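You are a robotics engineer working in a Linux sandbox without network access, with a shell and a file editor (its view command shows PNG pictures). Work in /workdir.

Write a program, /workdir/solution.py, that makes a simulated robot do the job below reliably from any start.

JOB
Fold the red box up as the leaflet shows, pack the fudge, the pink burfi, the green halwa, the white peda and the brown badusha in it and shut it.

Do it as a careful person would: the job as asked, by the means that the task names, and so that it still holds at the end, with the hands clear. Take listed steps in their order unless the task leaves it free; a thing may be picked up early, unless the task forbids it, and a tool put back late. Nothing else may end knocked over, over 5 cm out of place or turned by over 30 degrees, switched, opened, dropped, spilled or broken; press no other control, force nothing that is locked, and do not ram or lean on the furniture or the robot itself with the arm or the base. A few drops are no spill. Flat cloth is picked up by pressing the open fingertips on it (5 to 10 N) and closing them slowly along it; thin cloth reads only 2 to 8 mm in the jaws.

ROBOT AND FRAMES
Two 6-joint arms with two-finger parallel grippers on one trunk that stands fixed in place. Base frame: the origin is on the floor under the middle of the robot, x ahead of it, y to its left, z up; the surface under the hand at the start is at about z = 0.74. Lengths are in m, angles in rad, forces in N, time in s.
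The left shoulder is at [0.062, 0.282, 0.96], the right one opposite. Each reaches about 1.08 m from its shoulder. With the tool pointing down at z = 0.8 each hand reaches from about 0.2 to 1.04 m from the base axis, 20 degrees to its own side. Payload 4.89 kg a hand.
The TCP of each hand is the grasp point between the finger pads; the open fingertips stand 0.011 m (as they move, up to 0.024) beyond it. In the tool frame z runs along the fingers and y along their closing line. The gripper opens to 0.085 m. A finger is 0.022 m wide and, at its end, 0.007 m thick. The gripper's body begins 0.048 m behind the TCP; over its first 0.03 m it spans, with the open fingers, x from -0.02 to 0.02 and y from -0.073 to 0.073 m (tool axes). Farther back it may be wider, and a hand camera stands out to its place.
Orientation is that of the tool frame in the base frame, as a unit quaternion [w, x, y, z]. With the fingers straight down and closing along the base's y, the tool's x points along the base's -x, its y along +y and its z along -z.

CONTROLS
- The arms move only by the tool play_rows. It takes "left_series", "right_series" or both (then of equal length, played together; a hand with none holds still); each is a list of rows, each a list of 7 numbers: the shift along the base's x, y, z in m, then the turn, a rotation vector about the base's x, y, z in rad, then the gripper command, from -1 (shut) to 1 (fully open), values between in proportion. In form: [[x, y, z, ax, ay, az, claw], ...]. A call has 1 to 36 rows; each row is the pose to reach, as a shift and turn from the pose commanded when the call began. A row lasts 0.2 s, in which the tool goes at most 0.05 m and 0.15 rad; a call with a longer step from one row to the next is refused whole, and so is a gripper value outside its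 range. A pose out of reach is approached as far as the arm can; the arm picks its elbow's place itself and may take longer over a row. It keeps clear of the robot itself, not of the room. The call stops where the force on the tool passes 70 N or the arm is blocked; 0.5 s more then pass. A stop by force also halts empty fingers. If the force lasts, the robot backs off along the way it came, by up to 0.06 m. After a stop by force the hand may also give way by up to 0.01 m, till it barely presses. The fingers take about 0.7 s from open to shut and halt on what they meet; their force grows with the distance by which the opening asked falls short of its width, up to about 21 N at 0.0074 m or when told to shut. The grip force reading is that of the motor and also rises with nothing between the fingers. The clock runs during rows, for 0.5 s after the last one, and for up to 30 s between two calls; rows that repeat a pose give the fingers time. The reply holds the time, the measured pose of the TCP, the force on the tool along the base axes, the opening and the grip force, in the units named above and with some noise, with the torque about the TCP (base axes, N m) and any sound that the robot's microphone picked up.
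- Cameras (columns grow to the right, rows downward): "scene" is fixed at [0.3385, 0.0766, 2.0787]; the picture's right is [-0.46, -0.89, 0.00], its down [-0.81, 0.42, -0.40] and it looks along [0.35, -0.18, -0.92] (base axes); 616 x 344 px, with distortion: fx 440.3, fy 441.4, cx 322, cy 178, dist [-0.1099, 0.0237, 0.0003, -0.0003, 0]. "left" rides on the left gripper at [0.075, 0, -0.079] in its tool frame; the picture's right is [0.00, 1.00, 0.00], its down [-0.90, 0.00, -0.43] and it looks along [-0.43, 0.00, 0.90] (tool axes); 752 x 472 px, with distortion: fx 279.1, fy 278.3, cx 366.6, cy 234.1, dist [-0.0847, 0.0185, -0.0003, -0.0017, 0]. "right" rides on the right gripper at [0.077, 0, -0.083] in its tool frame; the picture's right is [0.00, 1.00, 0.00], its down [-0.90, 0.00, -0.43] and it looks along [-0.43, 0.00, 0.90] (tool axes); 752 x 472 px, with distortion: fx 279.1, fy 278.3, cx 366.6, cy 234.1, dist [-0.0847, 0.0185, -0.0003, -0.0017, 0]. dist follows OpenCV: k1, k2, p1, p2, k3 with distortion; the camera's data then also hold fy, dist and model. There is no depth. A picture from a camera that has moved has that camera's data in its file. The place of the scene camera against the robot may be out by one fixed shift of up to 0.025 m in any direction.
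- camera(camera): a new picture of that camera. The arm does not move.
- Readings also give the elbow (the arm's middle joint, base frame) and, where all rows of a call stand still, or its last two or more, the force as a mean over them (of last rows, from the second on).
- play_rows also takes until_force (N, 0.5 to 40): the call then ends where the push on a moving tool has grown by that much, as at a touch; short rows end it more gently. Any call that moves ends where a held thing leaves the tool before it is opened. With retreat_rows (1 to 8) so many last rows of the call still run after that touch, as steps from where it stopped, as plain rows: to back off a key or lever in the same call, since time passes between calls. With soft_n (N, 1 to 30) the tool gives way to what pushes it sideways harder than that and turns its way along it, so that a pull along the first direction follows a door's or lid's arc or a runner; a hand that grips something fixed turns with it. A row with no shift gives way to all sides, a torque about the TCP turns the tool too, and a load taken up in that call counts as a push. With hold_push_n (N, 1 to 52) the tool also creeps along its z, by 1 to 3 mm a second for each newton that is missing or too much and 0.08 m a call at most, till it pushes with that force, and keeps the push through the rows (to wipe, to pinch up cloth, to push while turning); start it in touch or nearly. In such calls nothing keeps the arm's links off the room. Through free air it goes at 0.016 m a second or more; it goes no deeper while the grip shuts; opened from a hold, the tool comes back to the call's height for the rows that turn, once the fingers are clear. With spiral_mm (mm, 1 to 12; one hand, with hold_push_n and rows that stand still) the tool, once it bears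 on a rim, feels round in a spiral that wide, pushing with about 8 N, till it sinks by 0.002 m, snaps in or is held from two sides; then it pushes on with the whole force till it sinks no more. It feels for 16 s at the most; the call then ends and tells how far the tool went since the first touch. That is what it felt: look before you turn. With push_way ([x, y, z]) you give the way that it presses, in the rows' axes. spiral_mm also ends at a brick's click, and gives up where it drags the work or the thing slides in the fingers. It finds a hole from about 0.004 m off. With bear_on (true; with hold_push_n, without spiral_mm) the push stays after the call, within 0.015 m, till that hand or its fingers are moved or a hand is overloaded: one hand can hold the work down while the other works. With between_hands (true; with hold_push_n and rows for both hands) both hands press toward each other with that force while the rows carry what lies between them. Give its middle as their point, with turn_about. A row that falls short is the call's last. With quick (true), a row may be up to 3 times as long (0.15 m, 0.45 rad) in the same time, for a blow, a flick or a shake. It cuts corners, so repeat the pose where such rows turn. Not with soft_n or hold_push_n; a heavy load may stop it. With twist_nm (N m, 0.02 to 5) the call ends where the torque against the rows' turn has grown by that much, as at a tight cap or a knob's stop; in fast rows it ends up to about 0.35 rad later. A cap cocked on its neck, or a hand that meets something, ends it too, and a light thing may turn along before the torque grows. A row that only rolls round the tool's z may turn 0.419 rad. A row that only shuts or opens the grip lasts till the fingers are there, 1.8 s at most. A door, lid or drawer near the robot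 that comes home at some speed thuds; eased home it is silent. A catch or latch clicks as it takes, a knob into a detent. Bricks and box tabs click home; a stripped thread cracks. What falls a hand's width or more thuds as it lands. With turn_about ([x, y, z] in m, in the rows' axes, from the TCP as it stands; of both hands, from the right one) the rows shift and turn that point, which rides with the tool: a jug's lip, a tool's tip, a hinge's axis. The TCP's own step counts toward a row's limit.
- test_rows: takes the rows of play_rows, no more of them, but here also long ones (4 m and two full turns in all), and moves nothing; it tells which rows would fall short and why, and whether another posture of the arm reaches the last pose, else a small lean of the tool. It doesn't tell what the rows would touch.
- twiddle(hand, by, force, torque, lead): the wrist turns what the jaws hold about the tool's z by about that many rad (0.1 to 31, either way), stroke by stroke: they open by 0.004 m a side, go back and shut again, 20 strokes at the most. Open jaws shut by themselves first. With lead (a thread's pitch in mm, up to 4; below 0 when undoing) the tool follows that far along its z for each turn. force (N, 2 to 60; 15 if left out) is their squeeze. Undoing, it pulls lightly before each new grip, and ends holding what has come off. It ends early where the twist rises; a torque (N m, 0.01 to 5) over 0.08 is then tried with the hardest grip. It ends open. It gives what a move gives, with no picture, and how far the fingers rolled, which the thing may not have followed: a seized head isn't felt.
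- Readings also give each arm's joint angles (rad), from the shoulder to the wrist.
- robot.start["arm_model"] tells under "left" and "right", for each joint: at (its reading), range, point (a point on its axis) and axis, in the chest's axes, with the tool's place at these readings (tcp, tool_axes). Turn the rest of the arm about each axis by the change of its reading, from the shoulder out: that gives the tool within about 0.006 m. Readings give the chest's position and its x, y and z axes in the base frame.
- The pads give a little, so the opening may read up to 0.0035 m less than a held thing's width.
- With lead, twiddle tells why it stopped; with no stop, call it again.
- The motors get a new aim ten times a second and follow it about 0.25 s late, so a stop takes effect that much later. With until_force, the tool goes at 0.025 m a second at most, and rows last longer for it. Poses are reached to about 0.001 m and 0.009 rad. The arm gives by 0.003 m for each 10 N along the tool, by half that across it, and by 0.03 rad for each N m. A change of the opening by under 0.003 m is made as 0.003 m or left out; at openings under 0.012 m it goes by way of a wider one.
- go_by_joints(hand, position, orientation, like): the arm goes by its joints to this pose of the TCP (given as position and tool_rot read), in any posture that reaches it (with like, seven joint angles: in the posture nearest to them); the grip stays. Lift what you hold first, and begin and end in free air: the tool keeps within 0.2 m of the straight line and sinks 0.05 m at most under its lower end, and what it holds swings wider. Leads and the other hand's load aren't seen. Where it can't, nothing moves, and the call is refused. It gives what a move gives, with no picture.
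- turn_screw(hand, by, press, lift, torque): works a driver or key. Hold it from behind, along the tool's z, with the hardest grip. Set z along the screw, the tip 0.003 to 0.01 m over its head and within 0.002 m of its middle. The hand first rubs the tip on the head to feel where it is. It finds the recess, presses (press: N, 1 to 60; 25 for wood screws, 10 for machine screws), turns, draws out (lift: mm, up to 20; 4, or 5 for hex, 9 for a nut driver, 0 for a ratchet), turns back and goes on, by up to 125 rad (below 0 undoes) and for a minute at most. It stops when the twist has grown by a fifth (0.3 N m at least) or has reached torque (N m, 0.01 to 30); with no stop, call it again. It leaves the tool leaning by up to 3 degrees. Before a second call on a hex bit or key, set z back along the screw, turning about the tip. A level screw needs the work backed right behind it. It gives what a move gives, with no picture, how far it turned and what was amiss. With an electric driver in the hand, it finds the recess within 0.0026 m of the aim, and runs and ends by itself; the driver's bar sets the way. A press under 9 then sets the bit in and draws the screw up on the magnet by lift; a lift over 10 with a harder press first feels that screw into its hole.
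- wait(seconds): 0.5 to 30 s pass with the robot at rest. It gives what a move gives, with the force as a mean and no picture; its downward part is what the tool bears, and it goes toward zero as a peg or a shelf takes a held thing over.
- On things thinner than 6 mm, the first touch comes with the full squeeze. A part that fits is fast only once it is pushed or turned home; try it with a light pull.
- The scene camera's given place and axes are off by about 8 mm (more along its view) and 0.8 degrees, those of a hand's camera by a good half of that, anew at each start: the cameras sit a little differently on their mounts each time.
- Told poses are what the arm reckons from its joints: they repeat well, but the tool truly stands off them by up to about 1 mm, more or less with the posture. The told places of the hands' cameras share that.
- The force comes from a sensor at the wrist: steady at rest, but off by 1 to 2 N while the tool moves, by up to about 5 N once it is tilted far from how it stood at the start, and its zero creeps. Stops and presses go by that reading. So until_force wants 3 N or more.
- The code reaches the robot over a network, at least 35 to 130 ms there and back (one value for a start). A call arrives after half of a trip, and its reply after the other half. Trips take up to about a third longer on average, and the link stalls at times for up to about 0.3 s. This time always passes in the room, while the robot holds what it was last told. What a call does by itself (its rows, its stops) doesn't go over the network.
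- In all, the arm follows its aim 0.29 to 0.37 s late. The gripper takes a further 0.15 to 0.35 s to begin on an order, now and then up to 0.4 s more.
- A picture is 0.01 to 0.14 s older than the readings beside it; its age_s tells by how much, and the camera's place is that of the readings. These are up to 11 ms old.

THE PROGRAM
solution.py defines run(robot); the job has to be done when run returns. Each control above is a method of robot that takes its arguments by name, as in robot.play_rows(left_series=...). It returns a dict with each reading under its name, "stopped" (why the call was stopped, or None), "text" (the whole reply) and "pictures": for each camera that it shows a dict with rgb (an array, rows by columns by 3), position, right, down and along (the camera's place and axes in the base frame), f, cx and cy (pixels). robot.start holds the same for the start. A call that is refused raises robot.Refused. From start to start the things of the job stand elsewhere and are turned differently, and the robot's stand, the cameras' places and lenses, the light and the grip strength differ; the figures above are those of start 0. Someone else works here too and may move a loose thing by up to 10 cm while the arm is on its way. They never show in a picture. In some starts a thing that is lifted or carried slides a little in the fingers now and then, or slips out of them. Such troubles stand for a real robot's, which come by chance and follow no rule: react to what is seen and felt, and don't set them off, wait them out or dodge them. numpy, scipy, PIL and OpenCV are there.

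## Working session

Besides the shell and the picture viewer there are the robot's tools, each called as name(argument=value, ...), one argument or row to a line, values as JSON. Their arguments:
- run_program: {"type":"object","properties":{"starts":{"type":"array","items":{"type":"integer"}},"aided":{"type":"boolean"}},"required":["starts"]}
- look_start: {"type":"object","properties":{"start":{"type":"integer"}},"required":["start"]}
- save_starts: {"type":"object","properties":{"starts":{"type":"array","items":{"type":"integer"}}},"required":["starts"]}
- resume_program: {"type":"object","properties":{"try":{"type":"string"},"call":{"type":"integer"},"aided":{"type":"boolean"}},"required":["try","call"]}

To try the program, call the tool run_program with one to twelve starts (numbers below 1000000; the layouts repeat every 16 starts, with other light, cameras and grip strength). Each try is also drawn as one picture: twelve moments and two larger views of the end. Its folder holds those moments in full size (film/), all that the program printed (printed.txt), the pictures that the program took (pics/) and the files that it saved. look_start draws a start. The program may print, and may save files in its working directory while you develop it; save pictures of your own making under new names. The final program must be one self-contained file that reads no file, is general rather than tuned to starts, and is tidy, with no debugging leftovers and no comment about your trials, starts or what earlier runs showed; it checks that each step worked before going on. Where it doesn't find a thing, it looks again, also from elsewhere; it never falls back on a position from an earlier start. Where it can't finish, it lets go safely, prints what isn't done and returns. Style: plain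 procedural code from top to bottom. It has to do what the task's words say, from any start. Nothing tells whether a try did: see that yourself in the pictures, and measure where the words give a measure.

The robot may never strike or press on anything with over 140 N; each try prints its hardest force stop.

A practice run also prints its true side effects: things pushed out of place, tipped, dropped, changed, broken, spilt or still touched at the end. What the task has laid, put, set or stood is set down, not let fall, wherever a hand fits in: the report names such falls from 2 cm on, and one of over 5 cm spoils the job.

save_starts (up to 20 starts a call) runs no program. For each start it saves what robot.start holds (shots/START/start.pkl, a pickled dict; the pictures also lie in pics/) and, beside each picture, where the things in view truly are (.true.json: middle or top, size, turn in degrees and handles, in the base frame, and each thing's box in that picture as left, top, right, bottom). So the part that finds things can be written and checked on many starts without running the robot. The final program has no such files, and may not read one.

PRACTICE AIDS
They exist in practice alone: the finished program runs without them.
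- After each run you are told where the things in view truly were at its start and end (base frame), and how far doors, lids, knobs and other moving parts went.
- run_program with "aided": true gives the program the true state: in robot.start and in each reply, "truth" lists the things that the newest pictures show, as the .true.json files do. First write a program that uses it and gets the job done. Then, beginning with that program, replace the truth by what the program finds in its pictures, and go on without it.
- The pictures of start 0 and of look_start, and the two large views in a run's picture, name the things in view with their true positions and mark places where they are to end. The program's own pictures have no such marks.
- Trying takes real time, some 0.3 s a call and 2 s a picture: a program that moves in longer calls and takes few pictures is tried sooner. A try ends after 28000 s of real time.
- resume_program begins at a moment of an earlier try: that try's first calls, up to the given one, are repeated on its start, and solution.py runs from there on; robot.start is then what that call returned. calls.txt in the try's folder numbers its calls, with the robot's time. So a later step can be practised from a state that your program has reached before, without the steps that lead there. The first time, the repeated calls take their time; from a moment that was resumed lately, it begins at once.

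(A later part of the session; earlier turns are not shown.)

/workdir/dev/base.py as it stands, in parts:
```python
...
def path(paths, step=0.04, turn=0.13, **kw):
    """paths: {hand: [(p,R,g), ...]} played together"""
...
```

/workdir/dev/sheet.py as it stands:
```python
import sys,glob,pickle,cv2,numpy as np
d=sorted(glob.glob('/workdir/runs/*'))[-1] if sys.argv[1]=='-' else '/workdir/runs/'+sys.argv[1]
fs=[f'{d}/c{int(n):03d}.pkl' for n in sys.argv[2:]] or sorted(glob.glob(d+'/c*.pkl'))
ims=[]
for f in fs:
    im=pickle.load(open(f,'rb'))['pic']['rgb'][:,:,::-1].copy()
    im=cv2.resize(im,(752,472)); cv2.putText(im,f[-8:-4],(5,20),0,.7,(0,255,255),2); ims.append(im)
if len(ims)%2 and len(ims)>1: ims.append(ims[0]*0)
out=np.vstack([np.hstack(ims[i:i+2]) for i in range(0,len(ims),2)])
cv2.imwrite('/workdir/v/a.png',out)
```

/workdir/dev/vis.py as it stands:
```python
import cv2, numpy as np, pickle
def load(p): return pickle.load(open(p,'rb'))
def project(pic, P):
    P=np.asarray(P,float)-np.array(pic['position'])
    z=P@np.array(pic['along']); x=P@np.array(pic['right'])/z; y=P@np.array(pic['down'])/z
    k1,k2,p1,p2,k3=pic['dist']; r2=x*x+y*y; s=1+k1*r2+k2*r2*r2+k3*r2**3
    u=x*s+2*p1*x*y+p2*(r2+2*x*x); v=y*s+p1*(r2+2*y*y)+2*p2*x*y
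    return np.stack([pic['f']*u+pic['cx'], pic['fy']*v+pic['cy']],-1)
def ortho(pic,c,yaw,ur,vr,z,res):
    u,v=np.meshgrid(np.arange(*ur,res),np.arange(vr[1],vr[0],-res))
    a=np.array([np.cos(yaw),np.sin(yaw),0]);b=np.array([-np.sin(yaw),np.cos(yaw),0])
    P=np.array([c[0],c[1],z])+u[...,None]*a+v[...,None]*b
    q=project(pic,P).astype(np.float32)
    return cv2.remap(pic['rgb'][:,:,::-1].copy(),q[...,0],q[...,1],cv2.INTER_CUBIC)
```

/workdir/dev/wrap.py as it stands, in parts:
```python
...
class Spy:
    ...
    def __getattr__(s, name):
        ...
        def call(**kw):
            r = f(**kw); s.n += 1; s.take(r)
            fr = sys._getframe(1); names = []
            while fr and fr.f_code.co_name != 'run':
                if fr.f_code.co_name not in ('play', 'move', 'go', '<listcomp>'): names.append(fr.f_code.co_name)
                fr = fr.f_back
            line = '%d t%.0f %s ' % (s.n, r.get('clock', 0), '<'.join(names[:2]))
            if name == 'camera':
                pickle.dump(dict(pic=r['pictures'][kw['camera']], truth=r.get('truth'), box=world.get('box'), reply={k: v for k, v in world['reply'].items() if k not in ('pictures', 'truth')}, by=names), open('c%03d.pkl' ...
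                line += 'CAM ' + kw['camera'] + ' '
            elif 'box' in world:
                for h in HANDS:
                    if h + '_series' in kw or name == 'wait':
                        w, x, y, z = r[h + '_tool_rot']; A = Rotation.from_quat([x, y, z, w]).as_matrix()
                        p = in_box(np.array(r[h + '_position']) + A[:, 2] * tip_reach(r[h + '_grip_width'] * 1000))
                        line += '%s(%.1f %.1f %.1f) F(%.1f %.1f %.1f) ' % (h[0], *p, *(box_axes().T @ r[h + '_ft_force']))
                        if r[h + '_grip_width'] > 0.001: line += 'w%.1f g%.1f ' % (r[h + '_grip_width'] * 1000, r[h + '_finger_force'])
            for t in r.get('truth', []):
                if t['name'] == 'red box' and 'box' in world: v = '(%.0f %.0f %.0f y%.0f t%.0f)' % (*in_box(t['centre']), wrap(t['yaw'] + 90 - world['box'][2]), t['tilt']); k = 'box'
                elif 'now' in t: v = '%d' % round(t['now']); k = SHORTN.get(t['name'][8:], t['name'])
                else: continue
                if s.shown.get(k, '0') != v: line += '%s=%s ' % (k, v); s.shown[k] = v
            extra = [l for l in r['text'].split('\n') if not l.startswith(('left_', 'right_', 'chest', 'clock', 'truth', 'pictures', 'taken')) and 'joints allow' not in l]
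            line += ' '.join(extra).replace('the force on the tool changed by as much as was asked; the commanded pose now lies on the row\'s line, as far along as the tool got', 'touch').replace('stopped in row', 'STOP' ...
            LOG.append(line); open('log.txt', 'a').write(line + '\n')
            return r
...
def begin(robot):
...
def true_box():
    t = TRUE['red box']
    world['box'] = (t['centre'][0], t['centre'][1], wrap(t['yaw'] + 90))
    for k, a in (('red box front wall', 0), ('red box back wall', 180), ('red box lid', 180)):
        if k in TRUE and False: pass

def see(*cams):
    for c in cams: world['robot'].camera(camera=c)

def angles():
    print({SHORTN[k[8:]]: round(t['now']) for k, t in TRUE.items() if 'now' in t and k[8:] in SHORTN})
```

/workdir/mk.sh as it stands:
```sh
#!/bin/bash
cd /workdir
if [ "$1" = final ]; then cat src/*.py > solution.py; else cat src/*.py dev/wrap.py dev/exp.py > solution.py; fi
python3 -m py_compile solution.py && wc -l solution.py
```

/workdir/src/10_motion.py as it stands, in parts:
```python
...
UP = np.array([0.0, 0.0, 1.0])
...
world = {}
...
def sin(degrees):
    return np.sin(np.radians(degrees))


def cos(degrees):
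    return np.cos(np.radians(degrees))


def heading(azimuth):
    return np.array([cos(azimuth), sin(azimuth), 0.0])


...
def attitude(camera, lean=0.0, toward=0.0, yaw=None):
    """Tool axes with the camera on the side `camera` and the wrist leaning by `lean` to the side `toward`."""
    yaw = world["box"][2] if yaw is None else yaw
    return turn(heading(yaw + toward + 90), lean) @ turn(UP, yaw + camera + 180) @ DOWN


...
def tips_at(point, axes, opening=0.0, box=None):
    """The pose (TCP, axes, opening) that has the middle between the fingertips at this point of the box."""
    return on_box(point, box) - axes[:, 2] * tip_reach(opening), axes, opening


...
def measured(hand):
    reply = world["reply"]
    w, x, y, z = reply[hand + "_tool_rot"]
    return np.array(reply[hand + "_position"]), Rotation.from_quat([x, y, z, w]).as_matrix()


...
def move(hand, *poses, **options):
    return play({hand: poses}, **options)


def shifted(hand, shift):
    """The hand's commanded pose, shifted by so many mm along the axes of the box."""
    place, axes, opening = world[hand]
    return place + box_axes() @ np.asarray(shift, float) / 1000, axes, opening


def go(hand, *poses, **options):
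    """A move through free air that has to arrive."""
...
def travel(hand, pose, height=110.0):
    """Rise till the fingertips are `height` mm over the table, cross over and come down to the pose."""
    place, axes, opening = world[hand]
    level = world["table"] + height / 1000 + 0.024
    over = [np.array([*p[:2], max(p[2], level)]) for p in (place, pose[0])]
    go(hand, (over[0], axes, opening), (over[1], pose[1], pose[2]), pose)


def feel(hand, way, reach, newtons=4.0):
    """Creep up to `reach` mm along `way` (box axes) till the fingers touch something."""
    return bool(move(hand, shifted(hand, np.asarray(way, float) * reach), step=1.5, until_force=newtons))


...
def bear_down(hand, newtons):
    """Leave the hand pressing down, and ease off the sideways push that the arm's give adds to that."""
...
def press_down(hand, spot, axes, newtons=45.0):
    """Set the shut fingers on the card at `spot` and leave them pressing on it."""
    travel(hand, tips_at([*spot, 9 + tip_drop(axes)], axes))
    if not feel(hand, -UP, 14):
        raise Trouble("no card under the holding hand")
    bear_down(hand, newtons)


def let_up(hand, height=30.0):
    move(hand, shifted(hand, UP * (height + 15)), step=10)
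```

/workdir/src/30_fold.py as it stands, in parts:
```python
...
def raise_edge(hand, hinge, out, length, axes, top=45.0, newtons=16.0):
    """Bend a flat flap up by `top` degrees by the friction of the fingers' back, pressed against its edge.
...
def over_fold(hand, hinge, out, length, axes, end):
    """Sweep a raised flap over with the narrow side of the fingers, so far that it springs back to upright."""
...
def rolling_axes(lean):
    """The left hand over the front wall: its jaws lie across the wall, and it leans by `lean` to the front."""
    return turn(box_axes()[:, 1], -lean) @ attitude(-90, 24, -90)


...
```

```bash
cd /workdir && ./lg
```

```text
1 t0 see CAM left WT=46 IW=128 FW=91 RFE=90 RBE=81 LBE=79 LFE=90 RS=92 
2 t274  l(-76.6 2.4 27.2) F(0.7 -0.8 2.5) w15.2 g1.0 box=(0 0 1 y0 t0) IW=124 FW=90 
3 t276  l(-78.2 -3.9 12.7) F(5.1 2.8 5.6) w16.1 g2.8 IW=126 FW=91 WT=48 
4 t277  l(-79.6 -4.5 10.9) F(2.4 1.6 4.3) w9.2 g29.0 box=(-1 -1 1 y0 t0) IW=124 WT=55 RBE=80 LBE=78 
5 t0 see CAM left IW=123 WT=56 
6 t280 let_up r(84.4 -2.6 92.7) F(0.5 -0.7 -0.2) w85.1 g0.0 box=(-2 -1 2 y0 t0) IW=121 FW=90 WT=58 RBE=79 LBE=76 
7 t0 see CAM right 
8 t282 travel r(-79.1 44.5 68.2) F(0.6 -0.6 -1.1) WT=59 LS=92 
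9 t0 see CAM right 
10 t0 see CAM scene 
11 t285 feel r(-79.0 44.9 57.8) F(1.1 -0.3 -0.2) IW=120 STOP 10 (right hand): touch
12 t287 bear_down r(-78.2 45.8 56.2) F(2.4 -5.5 24.4) WT=60 
13 t289 bear_down r(-77.8 46.0 56.0) F(1.2 -2.0 24.0) IW=119 WT=61 
14 t0 see CAM right 
15 t290  l(-80.1 -4.9 11.1) F(-0.1 0.6 1.6) w14.1 g0.0 IW=108 WT=70 LS=88 RS=88 
16 t0 see CAM right 
17 t292  l(-80.3 -4.6 10.5) F(-1.5 3.5 1.7) w9.2 g28.3 IW=110 
18 t0 see CAM right 
19 t294  l(-79.7 -5.2 12.7) F(-0.6 1.1 1.0) w40.0 g0.1 IW=97 WT=83 LS=89 RS=89 heard: click, click
20 t296 let_up r(-78.5 43.9 105.2) F(1.3 -0.3 -2.0) box=(-3 -3 2 y0 t0) WT=82 
21 t0 see CAM right 
```

```bash
cd /workdir
tail -2 runs/029_start3/calls.txt
cat > v/orth16.py <<'E'
import sys; sys.path.insert(0,'/workdir/dev')
from vis import *
ims=[]
for k in range(16):
    s=load(f'/workdir/shots/{k}/start.pkl')
    im=ortho(s['pictures']['scene'],(0,0),-np.pi/2,(-0.55,0.70),(0.42,1.17),0.74,0.0032)
    for x in np.arange(0.5,1.15,0.1): cv2.line(im,(0,int((1.17-x)/.0032)),(8,int((1.17-x)/.0032)),(255,0,0),1)
    for y in np.arange(-0.6,0.55,0.2): cv2.line(im,(int((0.55-y)/.0032),0),(int((0.55-y)/.0032),8 if abs(y)>.01 else 20),(255,0,0),1)
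    cv2.putText(im,str(k),(12,25),0,.7,(0,255,255),2); ims.append(im)
cv2.imwrite('/workdir/v/a.png',np.vstack([np.hstack(ims[i:i+4]) for i in range(0,16,4)]))
E
python3 v/orth16.py
```

```text
147 295.7 s play_rows
148 295.9 s camera
```

View /workdir/v/a.png

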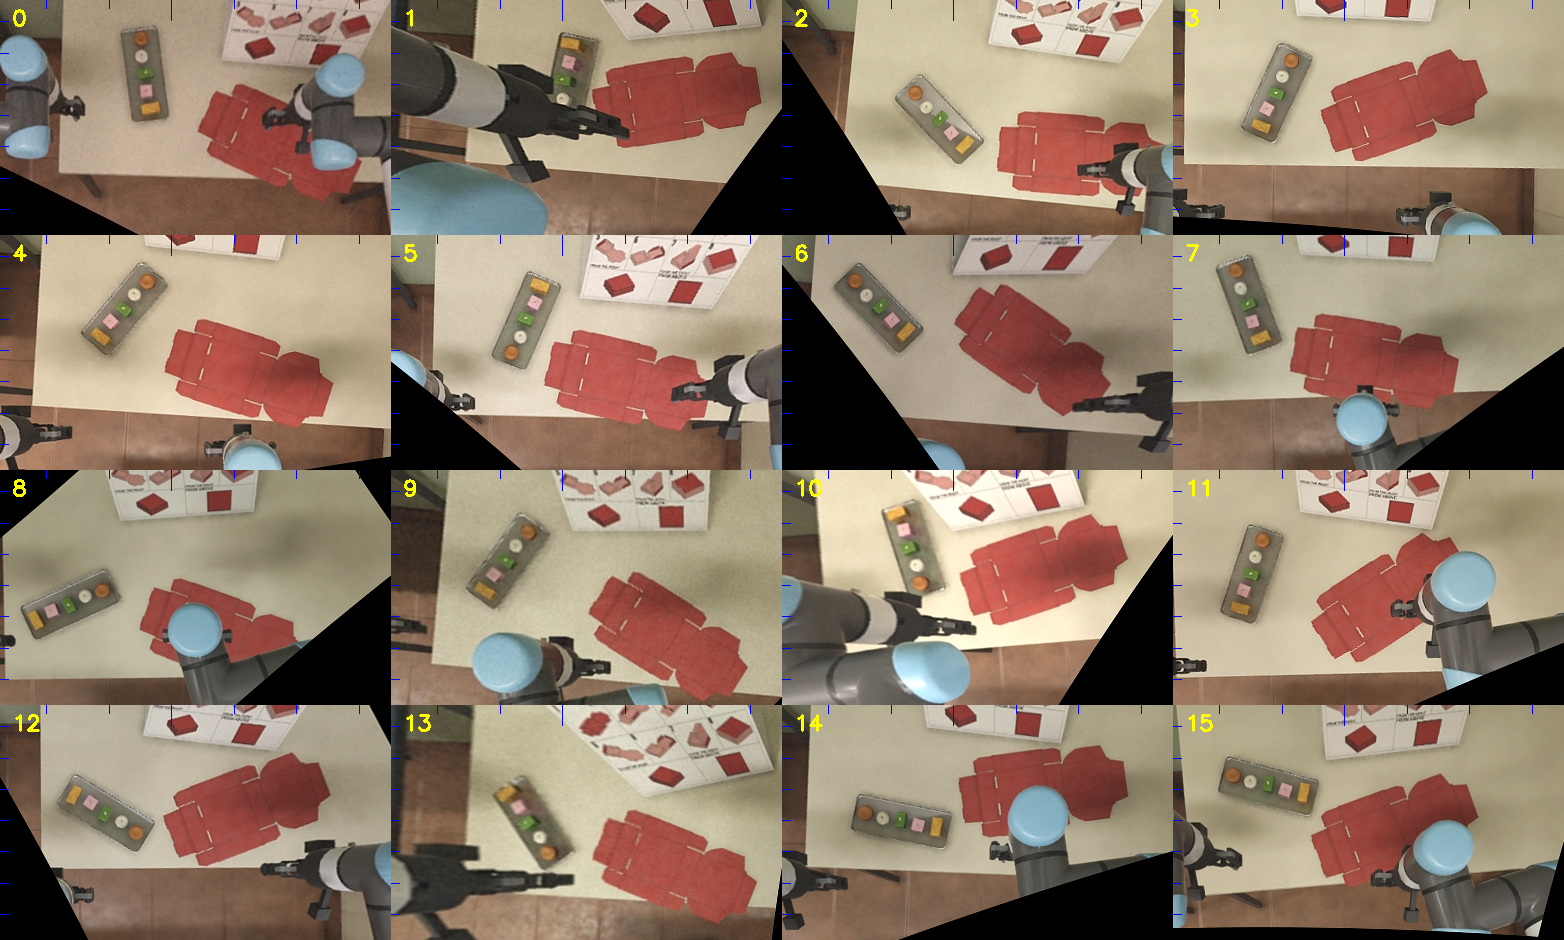

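```bash
cd /workdir && cat > dev/exp.py <<'E'

def run(robot):
    begin(robot); see('right'); true_box()
    axes = rolling_axes(0)
    go('left', tips_at([-78.5, 0, 14], axes, 40))
    move('left', (*world['left'][:2], 0.0), loaded=True)
    world['box'] = (0.77, -0.05, -90)
    move('left', tips_at([-78.5, 0, 13], rolling_axes(0), 0), step=15, swing=2, loaded=True)
    move('left', (*world['left'][:2], 30.0), loaded=True)
    let_up('left', 60); see('left', 'scene'); true_box()
    press_down('left', (165, 0), attitude(-90, 20, 220))
    for side in (-1, 1):
        raise_edge('right', (235, 72 * side), 90 * side, 42, attitude(0, 10, 0))
        see('right')
        axes = attitude(-90, 12, 0)
        over_fold('right', (240, 72 * side), 90 * side, 42, axes, 165 if side < 0 else 178)
        see('right')
    angles()
E
./mk.sh
```

```text
439 solution.py
```

resume_program(
  try="029_start3",
  call=147,
  aided=true,
)

```text
start 3: the program crashed; ended at 318 s after 15 calls; force stops 0; side effects: wr sweet box lid is still touched; picture: runs/030_start3/film.png
truly, at the start (base frame, m): red box middle [0.792, -0.128, 0.741], turned -160.0 degrees; fudge middle [0.74, 0.254, 0.755], turned -111.0 degrees; red box inside top [0.793, -0.13, 0.743], turned -160.0 degrees; pink burfi middle [0.794, 0.237, 0.754], turned -118.0 degrees; green halwa middle [0.843, 0.208, 0.754], turned -112.0 degrees; white peda middle [0.896, 0.191, 0.753], turned -114.0 degrees; brown badusha middle [0.945, 0.163, 0.754], turned -114.0 degrees; red box right side middle [0.696, -0.163, 0.741], turned to -0.0 degrees (shut 90.0, open 0.0); red box right front ear middle [0.659, -0.062, 0.741], turned to -0.0 degrees (shut 90.0, open 0.0); red box right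 back ear middle [0.733, -0.263, 0.741], turned to 0.0 degrees (shut 90.0, open 0.0); red box front wall middle [0.755, -0.027, 0.741], turned to -0.0 degrees (shut 90.0, open 0.0); red box wall top middle [0.745, 0.0, 0.741], turned to -0.0 degrees (shut 90.0, open 0.0)
truly, at the end (base frame, m): red box middle [0.77, -0.049, 0.742], turned -180.0 degrees; fudge middle [0.74, 0.254, 0.755], turned -111.0 degrees; red box inside top [0.77, -0.051, 0.743], turned -180.0 degrees; pink burfi middle [0.794, 0.237, 0.754], turned -118.0 degrees; green halwa middle [0.843, 0.208, 0.754], turned -112.0 degrees; white peda middle [0.896, 0.191, 0.753], turned -114.0 degrees; brown badusha middle [0.945, 0.163, 0.754], turned -114.0 degrees; red box back wall middle [0.771, -0.157, 0.741], turned to -0.1 degrees (shut 90.0, open 0.0); red box lid middle [0.771, -0.259, 0.741], turned to 0.1 degrees (shut 90.0, open 0.0); red box right back ear middle [0.722, -0.133, 0.768], turned to 78.6 degrees (shut 90.0, open 0.0); red box left back ear middle [0.82, -0.134, 0.768], turned to 76.1 degrees (shut 90.0, open 0.0); red box right lid wing middle [0.68, -0.262, 0.742], turned to 0.2 degrees (shut 90.0, open 0.0); red box left lid wing middle [0.863, -0.261, 0.742], turned to 0.1 degrees (shut 90.0, open 0.0); red box left side middle [0.847, -0.049, 0.767], turned to 88.9 degrees (shut 90.0, open 0.0); red box right side middle [0.693, -0.05, 0.767], turned to 88.9 degrees (shut 90.0, open 0.0); red box wall top middle [0.77, 0.029, 0.793], turned to 80.6 degrees (shut 90.0, open 0.0)
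truly, parts that move: red box right side turns from 90 (shut) to 0 (open) degrees: -0 at the start, -0 to 91.9 on the way, 88.9 at the end; red box right front ear turns from 90 (shut) to 0 (open) degrees: -0 at the start, -0 to 90.2 on the way, 89.6 at the end; red box right back ear turns from 90 (shut) to 0 (open) degrees: 0 at the start, 0 to 81.2 on the way, 78.6 at the end; red box front wall turns from 90 (shut) to 0 (open) degrees: -0 at the start, -0 to 90.7 on the way, 89.5 at the end; red box wall top turns from 90 (shut) to 0 (open) degrees: -0 at the start, -0 to 82.8 on the way, 80.6 at the end; red box inner wall turns from 90 (shut) to 0 (open) degrees: 128.5 at the start, 96.8 to 128.5 on the way, 98.5 at the end; red box back wall turns from 90 (shut) to 0 (open) degrees: 0 at the start, -0.4 to 0 on the way, -0.1 at the end; red box left back ear turns from 90 (shut) to 0 (open) degrees: 79.3 at the start, 76.1 to 79.3 on the way, 76.1 at the end
Traceback (most recent call last):
  File "solution.py", line 434, in run
    raise_edge('right', (235, 72 * side), 90 * side, 42, attitude(0, 10, 0))
    ~~~~~~~~~~^^^^^^^^^^^^^^^^^^^^^^^^^^^^^^^^^^^^^^^^^^^^^^^^^^^^^^^^^^^^^^
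  File "solution.py", line 247, in raise_edge
    travel(hand, tips_at(hinge + way * (length + 14) + UP * (6 + tip_drop(axes)), axes))
    ~~~~~~^^^^^^^^^^^^^^^^^^^^^^^^^^^^^^^^^^^^^^^^^^^^^^^^^^^^^^^^^^^^^^^^^^^^^^^^^^^^^^
  File "solution.py", line 181, in travel
    go(hand, (over[0], axes, opening), (over[1], pose[1], pose[2]), pose)
    ~~^^^^^^^^^^^^^^^^^^^^^^^^^^^^^^^^^^^^^^^^^^^^^^^^^^^^^^^^^^^^^^^^^^^
  File "solution.py", line 173, in go
    raise Trouble(f"the {hand} hand did not get to its place ({stopped or 'out of reach'})")
<run_path>.Trouble: the right hand did not get to its place (out of reach)
```

```bash
cd /workdir && ./lg
```

```text
1 t0 see CAM right IW=97 FW=90 WT=82 RFE=90 LFE=90 RS=89 LS=89 RBE=79 LBE=76 
2 t298  l(-78.8 -0.9 15.2) F(-0.5 -0.2 0.9) w40.0 g0.0 box=(0 0 2 y0 t0) 
3 t299  l(-78.7 0.1 13.3) F(-0.4 0.4 1.5) w40.0 g0.1 
4 t300  l(-78.7 0.8 11.8) F(-0.1 0.5 1.5) w9.2 g28.9 box=(-1 0 2 y0 t0) IW=98 
5 t303  l(-78.4 -0.2 12.4) F(-0.4 0.2 2.0) w9.2 g28.3 box=(0 0 2 y0 t0) 
6 t304  l(-78.3 -0.6 13.2) F(0.1 0.2 2.0) w30.4 g0.1 box=(-1 -1 2 y0 t0) WT=81 
7 t307 let_up l(-78.2 -1.0 89.1) F(-0.3 0.0 1.7) w30.4 g0.0 
8 t0 see CAM left 
9 t0 see CAM scene 
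10 t310 travel<press_down l(165.2 -0.4 12.2) F(0.1 -0.6 1.3) box=(0 0 2 y0 t0) 
11 t312 feel<press_down l(164.6 -0.3 6.5) F(-0.6 -0.1 3.1) STOP 8 (left hand): touch
12 t314 bear_down<press_down l(164.6 -0.4 5.1) F(-9.1 -10.7 43.4) 
13 t316 bear_down<press_down l(164.5 -0.4 5.2) F(-1.6 -1.1 43.6) 
14 t317 travel<raise_edge r(93.7 24.8 115.2) F(-2.4 7.6 -0.9) box=(0 1 2 y0 t0) right hand out of reach, approached as far as the arm can: row 3 (row 3: the arm would meet the other arm; short by 0.028 m and 0.052 rad)
15 t318 travel<raise_edge r(93.8 24.5 115.1) F(-3.6 8.2 0.6) right hand out of reach, approached as far as the arm can: row 1 (row 1: the arm would meet the other arm; short by 0.039 m and 0.052 rad)
```

```bash
cd /workdir && cat > dev/exp.py <<'E'

def run(robot):
    begin(robot); see('left'); true_box()
    travel('right', tips_at([260, -60, 110], attitude(0)))
    press_down('left', (165, 0), attitude(-90, 20, 220))
    for side in (-1, 1):
        raise_edge('right', (235, 72 * side), 90 * side, 42, attitude(0, 10, 0))
        see('right')
        axes = attitude(-90, 12, 0)
        over_fold('right', (240, 72 * side), 90 * side, 42, axes, 165 if side < 0 else 178)
        see('right')
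    angles()
E
./mk.sh
```

```text
433 solution.py
```

resume_program(
  try="030_start3",
  call=154,
  aided=true,
)

```text
start 3: the program ran to its end; ended at 386 s after 38 calls; force stops 0; side effects: wr sweet box lid is still touched; picture: runs/031_start3/film.png
truly, at the start (base frame, m): red box middle [0.792, -0.128, 0.741], turned -160.0 degrees; fudge middle [0.74, 0.254, 0.755], turned -111.0 degrees; red box inside top [0.793, -0.13, 0.743], turned -160.0 degrees; pink burfi middle [0.794, 0.237, 0.754], turned -118.0 degrees; green halwa middle [0.843, 0.208, 0.754], turned -112.0 degrees; white peda middle [0.896, 0.191, 0.753], turned -114.0 degrees; brown badusha middle [0.945, 0.163, 0.754], turned -114.0 degrees; red box right side middle [0.696, -0.163, 0.741], turned to -0.0 degrees (shut 90.0, open 0.0); red box right front ear middle [0.659, -0.062, 0.741], turned to -0.0 degrees (shut 90.0, open 0.0); red box right back ear middle [0.733, -0.263, 0.741], turned to 0.0 degrees (shut 90.0, open 0.0); red box front wall middle [0.755, -0.027, 0.741], turned to -0.0 degrees (shut 90.0, open 0.0); red box wall top middle [0.745, 0.0, 0.741], turned to -0.0 degrees (shut 90.0, open 0.0)
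truly, at the end (base frame, m): red box middle [0.769, -0.049, 0.742], turned -180.0 degrees; fudge middle [0.74, 0.254, 0.755], turned -111.0 degrees; red box inside top [0.769, -0.05, 0.743], turned -180.0 degrees; pink burfi middle [0.794, 0.237, 0.754], turned -118.0 degrees; green halwa middle [0.843, 0.208, 0.754], turned -112.0 degrees; white peda middle [0.896, 0.191, 0.753], turned -114.0 degrees; brown badusha middle [0.945, 0.163, 0.754], turned -114.0 degrees; red box back wall middle [0.77, -0.156, 0.741], turned to -0.1 degrees (shut 90.0, open 0.0); red box lid middle [0.771, -0.258, 0.741], turned to 0.1 degrees (shut 90.0, open 0.0); red box right back ear middle [0.721, -0.133, 0.768], turned to 78.6 degrees (shut 90.0, open 0.0); red box left lid wing middle [0.842, -0.261, 0.761], turned to 90.7 degrees (shut 90.0, open 0.0); red box right lid wing middle [0.697, -0.262, 0.761], turned to 84.7 degrees (shut 90.0, open 0.0); red box left back ear middle [0.819, -0.133, 0.768], turned to 76.1 degrees (shut 90.0, open 0.0); red box lid flap middle [0.771, -0.355, 0.741], turned to 0.0 degrees (shut 90.0, open 0.0); red box right side middle [0.692, -0.049, 0.767], turned to 88.8 degrees (shut 90.0, open 0.0); red box left side middle [0.846, -0.048, 0.767], turned to 88.8 degrees (shut 90.0, open 0.0)
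truly, parts that move: red box right side turns from 90 (shut) to 0 (open) degrees: -0 at the start, -0 to 88.9 on the way, 88.8 at the end; red box right front ear turns from 90 (shut) to 0 (open) degrees: -0 at the start, -0 to 89.6 on the way, 89.6 at the end; red box right back ear turns from 90 (shut) to 0 (open) degrees: 0 at the start, 0 to 78.6 on the way, 78.6 at the end; red box front wall turns from 90 (shut) to 0 (open) degrees: -0 at the start, -0 to 89.7 on the way, 89.5 at the end; red box wall top turns from 90 (shut) to 0 (open) degrees: -0 at the start, -0 to 82.3 on the way, 80.6 at the end; red box inner wall turns from 90 (shut) to 0 (open) degrees: 96.8 at the start, 96.8 to 98.5 on the way, 98.5 at the end; red box left front ear turns from 90 (shut) to 0 (open) degrees: 89.6 at the start, 89.6 to 89.6 on the way, 89.6 at the end; red box left side turns from 90 (shut) to 0 (open) degrees: 88.9 at the start, 88.8 to 88.9 on the way, 88.8 at the end
{'WT': 81, 'IW': 98, 'FW': 90, 'RFE': 90, 'LBE': 76, 'LFE': 90, 'LS': 89, 'RS': 89, 'BW': 0, 'RW': 85, 'LID': 0, 'RBE': 79, 'LW': 91, 'FLAP': 0}
```

```bash
cd /workdir && ./lg
```

```text
1 t0 see CAM left WT=81 IW=98 FW=90 RFE=90 LBE=76 LFE=90 LS=89 RS=89 
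2 t309 travel r(259.6 -60.6 109.9) F(-0.3 0.0 -0.5) box=(0 0 2 y0 t0) 
3 t312 travel<press_down l(165.1 0.4 12.0) F(-0.7 -0.9 2.4) RBE=79 
4 t314 feel<press_down l(165.0 0.4 6.4) F(-0.5 -0.2 3.2) STOP 8 (left hand): touch
5 t316 bear_down<press_down l(165.0 0.4 5.1) F(-8.3 -10.2 43.3) 
6 t318 bear_down<press_down l(164.9 0.5 5.1) F(-0.7 -1.7 44.5) 
7 t321 travel<raise_edge r(235.5 -128.3 7.4) F(0.4 -0.8 -0.6) 
8 t323 feel<raise_edge r(235.0 -128.5 1.7) F(0.8 -0.7 0.0) STOP 6 (right hand): touch
9 t324 feel<raise_edge r(235.0 -126.9 1.8) F(0.4 -0.1 -0.5) STOP 4 (right hand): touch
10 t326 raise_edge r(235.7 -118.2 1.9) F(3.1 -15.1 3.3) 
11 t327 raise_edge r(236.3 -117.0 6.4) F(3.7 -12.8 -1.9) RW=6 
12 t329 raise_edge r(236.4 -114.5 12.2) F(3.8 -14.4 -1.8) box=(0 0 2 y1 t0) RW=14 
13 t330 raise_edge r(236.7 -111.0 18.6) F(6.4 -16.1 1.4) box=(-0 -1 2 y1 t0) RW=24 
14 t332 raise_edge r(236.4 -106.5 26.0) F(3.7 -15.6 4.2) RW=36 
15 t334 raise_edge r(236.4 -101.1 32.0) F(2.6 -14.2 6.4) RW=46 
16 t335 raise_edge r(235.5 -129.2 30.1) F(0.5 0.1 -1.0) RW=19 
17 t0 see CAM right 
18 t339 over_fold r(240.0 -137.6 2.6) F(0.9 -0.7 -0.5) 
19 t343 feel<over_fold r(240.0 -119.9 2.4) F(1.1 -2.4 -0.1) STOP 15 (right hand): touch
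20 t348 over_fold r(239.7 -47.7 13.4) F(0.6 -3.3 2.1) box=(-0 -4 2 y1 t0) RW=163 
21 t351 over_fold r(239.8 -109.3 70.0) F(0.9 -0.5 -1.3) RW=85 
22 t0 see CAM right 
23 t356 travel<raise_edge r(234.4 128.1 8.1) F(1.0 -1.0 -0.1) 
24 t358 feel<raise_edge r(234.9 128.6 2.0) F(1.3 -0.2 0.0) STOP 8 (right hand): touch
25 t360 feel<raise_edge r(235.0 122.8 2.0) F(1.2 0.9 -0.2) STOP 7 (right hand): touch
26 t361 raise_edge r(235.6 120.0 3.5) F(2.1 12.9 -0.8) box=(-0 -3 2 y1 t0) LW=2 
27 t363 raise_edge r(236.4 118.6 9.6) F(3.8 13.4 -1.5) LW=11 
28 t364 raise_edge r(236.8 115.6 16.7) F(4.1 13.8 -0.3) box=(-0 -3 2 y0 t0) LW=21 
29 t366 raise_edge r(237.0 112.1 22.6) F(3.9 13.9 2.1) LW=30 
30 t368 raise_edge r(236.9 107.1 29.4) F(3.9 13.4 5.5) LW=42 
31 t369 raise_edge r(236.8 101.1 34.9) F(3.9 12.2 8.5) LW=52 
32 t371 raise_edge r(234.9 128.3 29.0) F(0.7 -0.8 -0.7) LW=23 
33 t0 see CAM right 
34 t375 over_fold r(239.9 136.6 2.4) F(0.5 -0.8 -0.4) 
35 t378 feel<over_fold r(240.0 122.4 2.8) F(1.0 0.3 -0.5) STOP 13 (right hand): touch
36 t383 over_fold r(240.3 46.8 7.8) F(1.0 4.7 7.0) box=(-0 -2 2 y0 t0) LW=172 
37 t386 over_fold r(240.3 108.7 69.3) F(0.9 -0.5 -1.3) LW=91 
38 t0 see CAM right 
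```

```bash
cd /workdir
tail -1 runs/031_start3/calls.txt
cat > dev/exp.py <<'E'

def run(robot):
    begin(robot); see('right'); true_box()
    world['left'] = (*measured('left'), 0.0)
    bear_down('left', 45)
    over_fold('right', (240, -72), -90, 42, attitude(-90, 12, 0), 180)
    true_box()
    travel('right', tips_at([345, 0, 70], attitude(-90)))
    raise_edge('right', (285, 0), 0, 42.5, attitude(-90))
    see('right')
    go('right', tips_at([355, 0, 40], attitude(0)))
    over_fold('right', (285, 0), 0, 42.5, attitude(0), 178)
    see('right')
    let_up('left', 70); see('left'); true_box()
    travel('left', tips_at([-78.5, 0, 14], rolling_axes(0), 30))
    move('left', (*world['left'][:2], 0.0), loaded=True)
    see('left', 'right')
    axes = attitude(0)
    travel('right', tips_at([310, 0, 6], axes))
    feel('right', -UP, 10)
    move('right', shifted('right', [0, 0, 3]))
    feel('right', [-1, 0, 0], 22, 4)
    angles_ = np.linspace(0, 40, 6)
    way = heading(0); length = 204.5
    move('right', *[world['right']] * 3, hold_push_n=6, push_way=push_way(-way))
    for low, high in zip(angles_, angles_[1:]):
        middle = (low + high) / 2
        chord = (UP * cos(middle) - way * sin(middle)) * length * np.radians(high - low)
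        move('right', shifted('right', chord), step=np.linalg.norm(chord) / 5, hold_push_n=6,
             push_way=push_way(-way * cos(middle) - UP * sin(middle)))
    see('right')
    for a in np.arange(48, 105, 8):
        move('right', tips_at([81.9 + length * cos(a) + 11, 0, 1.5 + length * sin(a) - np.interp(a, [40, 64], [4, 22])], axes), step=10, loaded=True)
    see('right', 'scene')
    angles()
E
./mk.sh
```

```text
192 386.3 s camera
456 solution.py
```

resume_program(
  try="031_start3",
  call=191,
  aided=true,
)

```text
start 3: the program crashed; ended at 397 s after 5 calls; force stops 0; side effects: wr sweet box lid is still touched; picture: runs/032_start3/film.png
truly, at the start (base frame, m): red box middle [0.792, -0.128, 0.741], turned -160.0 degrees; fudge middle [0.74, 0.254, 0.755], turned -111.0 degrees; red box inside top [0.793, -0.13, 0.743], turned -160.0 degrees; pink burfi middle [0.794, 0.237, 0.754], turned -118.0 degrees; green halwa middle [0.843, 0.208, 0.754], turned -112.0 degrees; white peda middle [0.896, 0.191, 0.753], turned -114.0 degrees; brown badusha middle [0.945, 0.163, 0.754], turned -114.0 degrees; red box right side middle [0.696, -0.163, 0.741], turned to -0.0 degrees (shut 90.0, open 0.0); red box right front ear middle [0.659, -0.062, 0.741], turned to -0.0 degrees (shut 90.0, open 0.0); red box right back ear middle [0.733, -0.263, 0.741], turned to 0.0 degrees (shut 90.0, open 0.0); red box front wall middle [0.755, -0.027, 0.741], turned to -0.0 degrees (shut 90.0, open 0.0); red box wall top middle [0.745, 0.0, 0.741], turned to -0.0 degrees (shut 90.0, open 0.0)
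truly, at the end (base frame, m): red box middle [0.769, -0.049, 0.742], turned -180.0 degrees; fudge middle [0.74, 0.254, 0.755], turned -111.0 degrees; red box inside top [0.769, -0.05, 0.743], turned -180.0 degrees; pink burfi middle [0.794, 0.237, 0.754], turned -118.0 degrees; green halwa middle [0.843, 0.208, 0.754], turned -112.0 degrees; white peda middle [0.896, 0.191, 0.753], turned -114.0 degrees; brown badusha middle [0.945, 0.163, 0.754], turned -114.0 degrees; red box right lid wing middle [0.691, -0.262, 0.759], turned to 66.0 degrees (shut 90.0, open 0.0); red box back wall middle [0.77, -0.156, 0.741], turned to -0.1 degrees (shut 90.0, open 0.0); red box lid middle [0.771, -0.258, 0.741], turned to 0.1 degrees (shut 90.0, open 0.0); red box right back ear middle [0.721, -0.133, 0.768], turned to 78.6 degrees (shut 90.0, open 0.0); red box left back ear middle [0.819, -0.133, 0.768], turned to 76.1 degrees (shut 90.0, open 0.0); red box left lid wing middle [0.842, -0.261, 0.761], turned to 90.7 degrees (shut 90.0, open 0.0); red box lid flap middle [0.771, -0.355, 0.741], turned to 0.0 degrees (shut 90.0, open 0.0); red box right side middle [0.692, -0.049, 0.767], turned to 88.8 degrees (shut 90.0, open 0.0); red box left side middle [0.846, -0.048, 0.767], turned to 88.8 degrees (shut 90.0, open 0.0)
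truly, parts that move: red box right side turns from 90 (shut) to 0 (open) degrees: -0 at the start, -0 to 88.9 on the way, 88.8 at the end; red box right front ear turns from 90 (shut) to 0 (open) degrees: -0 at the start, -0 to 89.6 on the way, 89.6 at the end; red box right back ear turns from 90 (shut) to 0 (open) degrees: 0 at the start, 0 to 78.6 on the way, 78.6 at the end; red box front wall turns from 90 (shut) to 0 (open) degrees: -0 at the start, -0 to 89.5 on the way, 89.5 at the end; red box wall top turns from 90 (shut) to 0 (open) degrees: -0 at the start, -0 to 80.6 on the way, 80.6 at the end; red box inner wall turns from 90 (shut) to 0 (open) degrees: 98.5 at the start, 98.5 to 98.5 on the way, 98.5 at the end; red box left back ear turns from 90 (shut) to 0 (open) degrees: 76.1 at the start, 76.1 to 76.1 on the way, 76.1 at the end; red box left front ear turns from 90 (shut) to 0 (open) degrees: 89.6 at the start, 89.6 to 89.6 on the way, 89.6 at the end
Traceback (most recent call last):
  File "solution.py", line 427, in run
    over_fold('right', (240, -72), -90, 42, attitude(-90, 12, 0), 180)
    ~~~~~~~~~^^^^^^^^^^^^^^^^^^^^^^^^^^^^^^^^^^^^^^^^^^^^^^^^^^^^^^^^^
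  File "solution.py", line 268, in over_fold
    raise Trouble("the flap did not come up")
<run_path>.Trouble: the flap did not come up
```

```bash
cd /workdir && ./lg
```

```text
1 t0 see CAM right RBE=79 LW=91 RW=85 LBE=76 RS=89 LS=89 
2 t388 bear_down l(164.5 0.7 5.1) F(-3.5 -2.5 45.0) box=(0 0 2 y0 t0) 
3 t390 bear_down l(164.5 0.6 5.1) F(-0.5 0.5 45.6) 
4 t392 over_fold r(240.1 -136.7 2.7) F(0.9 -0.6 -0.5) RW=66 
5 t397 feel<over_fold r(240.2 -108.5 2.2) F(0.5 -0.9 -0.9) 
```

```bash
cd /workdir && python3 - <<'E'
s=open('dev/exp.py').read()
s=s.replace("""    over_fold('right', (240, -72), -90, 42, attitude(-90, 12, 0), 180)
""","""    axes = attitude(-90, 12, 0)
    travel('right', tips_at([240, -100, 30], axes), 70)
    move('right', *[tips_at([240, v, z], axes) for v, z in ((-82, 30), (-65, 27), (-52, 18), (-45, 5))], step=8, loaded=True)
    see('right')
    move('right', *[tips_at([240, v, z], axes) for v, z in ((-52, 18), (-65, 27), (-95, 30), (-95, 70))], step=8, loaded=True)
    see('right')
""")
open('dev/exp.py','w').write(s)
E
./mk.sh
```

```text
461 solution.py
```

resume_program(
  try="031_start3",
  call=191,
  aided=true,
)

```text
start 3: the program ran to its end; ended at 474 s after 54 calls; force stops 0; side effects: wr sweet box front is still touched; wr sweet box inner is still touched; picture: runs/033_start3/film.png
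truly, at the start (base frame, m): red box middle [0.792, -0.128, 0.741], turned -160.0 degrees; fudge middle [0.74, 0.254, 0.755], turned -111.0 degrees; red box inside top [0.793, -0.13, 0.743], turned -160.0 degrees; pink burfi middle [0.794, 0.237, 0.754], turned -118.0 degrees; green halwa middle [0.843, 0.208, 0.754], turned -112.0 degrees; white peda middle [0.896, 0.191, 0.753], turned -114.0 degrees; brown badusha middle [0.945, 0.163, 0.754], turned -114.0 degrees; red box right side middle [0.696, -0.163, 0.741], turned to -0.0 degrees (shut 90.0, open 0.0); red box right front ear middle [0.659, -0.062, 0.741], turned to -0.0 degrees (shut 90.0, open 0.0); red box right back ear middle [0.733, -0.263, 0.741], turned to 0.0 degrees (shut 90.0, open 0.0); red box front wall middle [0.755, -0.027, 0.741], turned to -0.0 degrees (shut 90.0, open 0.0); red box wall top middle [0.745, 0.0, 0.741], turned to -0.0 degrees (shut 90.0, open 0.0)
truly, at the end (base frame, m): red box middle [0.766, -0.045, 0.742], turned 180.0 degrees; fudge middle [0.74, 0.254, 0.755], turned -111.0 degrees; red box inside top [0.766, -0.047, 0.743], turned 180.0 degrees; pink burfi middle [0.794, 0.237, 0.754], turned -118.0 degrees; green halwa middle [0.843, 0.208, 0.754], turned -112.0 degrees; white peda middle [0.896, 0.191, 0.753], turned -114.0 degrees; brown badusha middle [0.945, 0.163, 0.754], turned -114.0 degrees; red box inner wall middle [0.766, 0.03, 0.768], turned to 100.3 degrees (shut 90.0, open 0.0); red box front wall middle [0.766, 0.037, 0.767], turned to 89.9 degrees (shut 90.0, open 0.0); red box wall top middle [0.766, 0.033, 0.793], turned to 80.2 degrees (shut 90.0, open 0.0); red box right front ear middle [0.718, 0.034, 0.768], turned to 89.6 degrees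 (shut 90.0, open 0.0); red box left front ear middle [0.813, 0.034, 0.768], turned to 89.6 degrees (shut 90.0, open 0.0); red box right side middle [0.689, -0.045, 0.768], turned to 88.8 degrees (shut 90.0, open 0.0); red box left side middle [0.843, -0.045, 0.768], turned to 88.8 degrees (shut 90.0, open 0.0); red box right back ear middle [0.717, -0.129, 0.768], turned to 78.6 degrees (shut 90.0, open 0.0); red box left back ear middle [0.815, -0.13, 0.768], turned to 76.1 degrees (shut 90.0, open 0.0)
truly, parts that move: red box right side turns from 90 (shut) to 0 (open) degrees: -0 at the start, -0 to 88.8 on the way, 88.8 at the end; red box right front ear turns from 90 (shut) to 0 (open) degrees: -0 at the start, -0 to 89.6 on the way, 89.6 at the end; red box right back ear turns from 90 (shut) to 0 (open) degrees: 0 at the start, 0 to 78.6 on the way, 78.6 at the end; red box front wall turns from 90 (shut) to 0 (open) degrees: -0 at the start, -0 to 90 on the way, 89.9 at the end; red box wall top turns from 90 (shut) to 0 (open) degrees: -0 at the start, -0 to 80.5 on the way, 80.2 at the end; red box back wall turns from 90 (shut) to 0 (open) degrees: -0.1 at the start, -1.1 to -0 on the way, -1.1 at the end; red box lid turns from 90 (shut) to 0 (open) degrees: 0.1 at the start, 0 to 25.6 on the way, 25.6 at the end; red box left lid wing turns from 90 (shut) to 0 (open) degrees: 90.7 at the start, 90.7 to 90.7 on the way, 90.7 at the end
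{'BW': -1, 'LID': 26, 'RBE': 79, 'LW': 91, 'RW': 92, 'LBE': 76, 'FLAP': 91, 'RS': 89, 'LS': 89, 'IW': 100, 'WT': 80, 'LFE': 90, 'FW': 90, 'RFE': 90}
```

```bash
cd /workdir && ./lg
```

```text
1 t0 see CAM right RBE=79 LW=91 RW=85 LBE=76 RS=89 LS=89 
2 t388 bear_down l(164.5 0.7 5.1) F(-3.5 -2.5 45.0) box=(0 0 2 y0 t0) 
3 t390 bear_down l(164.5 0.6 5.1) F(-0.5 0.5 45.6) 
4 t392 travel r(239.9 -99.0 29.3) F(0.7 -0.6 -0.2) 
5 t393 travel r(239.6 -99.9 30.0) F(1.0 -0.2 -0.3) 
6 t396  r(240.4 -45.9 7.7) F(0.7 -4.5 6.0) RW=172 
7 t0 see CAM right 
8 t400  r(240.0 -95.6 70.1) F(0.7 -0.3 -0.9) RW=92 
9 t0 see CAM right 
10 t402 travel r(344.9 -0.3 70.7) F(0.2 -0.1 0.3) 
11 t404 travel<raise_edge r(341.2 -0.6 6.5) F(0.3 -0.3 0.1) 
12 t406 feel<raise_edge r(341.8 -0.1 0.2) F(0.7 -0.8 1.2) STOP 8 (right hand): touch
13 t408 feel<raise_edge r(333.8 -0.8 0.0) F(2.2 -1.5 0.2) STOP 8 (right hand): touch
14 t410 raise_edge r(332.1 -0.6 0.4) F(14.0 -0.9 0.3) 
15 t411 raise_edge r(331.7 -0.5 7.0) F(13.9 -0.8 0.2) FLAP=9 
16 t413 raise_edge r(329.4 -0.5 14.0) F(15.6 -1.9 1.5) FLAP=20 
17 t415 raise_edge r(326.4 -0.5 20.9) F(14.7 -2.8 4.0) FLAP=30 
18 t416 raise_edge r(321.1 -0.6 28.1) F(12.8 -3.3 6.8) FLAP=42 
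19 t418 raise_edge r(315.9 -0.4 33.0) F(11.7 -4.2 8.7) FLAP=52 
20 t420 raise_edge r(343.7 0.0 28.9) F(-0.2 -0.5 -0.2) FLAP=22 
21 t0 see CAM right 
22 t423  r(355.4 -0.0 39.8) F(0.2 -0.8 -0.3) 
23 t424 over_fold r(350.5 -0.7 2.5) F(0.3 -0.6 -0.3) 
24 t427 feel<over_fold r(336.0 -0.0 2.8) F(1.1 -0.9 0.3) FLAP=23 STOP 13 (right hand): touch
25 t432 over_fold r(258.9 -0.2 7.8) F(6.0 -2.3 8.6) box=(-0 0 2 y0 t0) FLAP=172 
26 t436 over_fold r(322.2 -0.3 69.5) F(-0.0 -0.4 -0.7) FLAP=91 
27 t0 see CAM right 
28 t438 let_up l(161.6 -2.9 61.5) F(-0.7 -0.3 0.8) box=(-3 -3 2 y0 t0) 
29 t0 see CAM left 
30 t441 travel l(-78.4 -0.0 13.5) F(-0.6 0.1 1.5) w29.9 g0.0 box=(0 0 2 y0 t0) IW=99 WT=80 LFE=90 
31 t443  l(-78.2 0.3 12.4) F(-0.8 0.2 1.7) w9.7 g28.5 IW=100 
32 t0 see CAM left FW=90 RFE=90 
33 t0 see CAM right 
34 t446 travel r(309.8 0.1 6.0) F(0.5 -0.6 0.4) 
35 t448 feel r(309.8 0.2 0.0) F(0.5 -0.4 1.1) STOP 7 (right hand): touch
36 t449  r(309.7 -0.2 3.1) F(0.8 -1.0 -0.3) 
37 t452 feel r(296.1 -0.1 3.2) F(0.8 -0.5 0.1) box=(-1 0 2 y0 t0) FLAP=93 STOP 12 (right hand): touch
38 t454  r(294.8 0.3 3.0) F(4.5 -0.3 0.4) box=(-3 0 2 y0 t0) FLAP=94 
39 t455  r(292.3 -0.2 31.6) F(4.2 -0.2 -0.1) LID=5 
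40 t457  r(285.7 -0.1 59.3) F(4.1 -0.6 0.6) LID=10 
41 t459  r(275.1 -0.1 85.8) F(4.2 -0.6 0.8) LID=15 
42 t461  r(259.5 0.1 110.7) F(2.5 -0.6 0.3) box=(-2 0 2 y0 t0) LID=26 
43 t462  r(239.3 -0.6 131.8) F(0.4 -0.4 -0.1) box=(-1 0 2 y0 t0) FLAP=91 
44 t0 see CAM right 
45 t464  r(230.1 0.6 143.3) F(-0.0 -0.6 -0.2) 
46 t465  r(207.8 0.3 155.2) F(0.5 -0.5 -0.1) 
47 t467  r(182.7 0.0 162.8) F(0.3 -0.3 -0.5) 
48 t468  r(156.5 0.4 173.5) F(0.8 -0.3 -0.2) BW=-1 
49 t469  r(128.8 0.8 180.6) F(0.4 -0.8 0.4) 
50 t471  r(100.8 0.5 183.6) F(0.9 -0.6 0.3) 
51 t472  r(71.8 0.1 182.3) F(0.5 -0.3 0.0) 
52 t474  r(43.5 0.1 177.5) F(1.0 -0.3 0.2) 
53 t0 see CAM right 
54 t0 see CAM scene 
```

```bash
cd /workdir && ls runs | tail -2 && python3 dev/sheet.py 033_start3 33 44 53 54
```

```text
032_start3
033_start3
```

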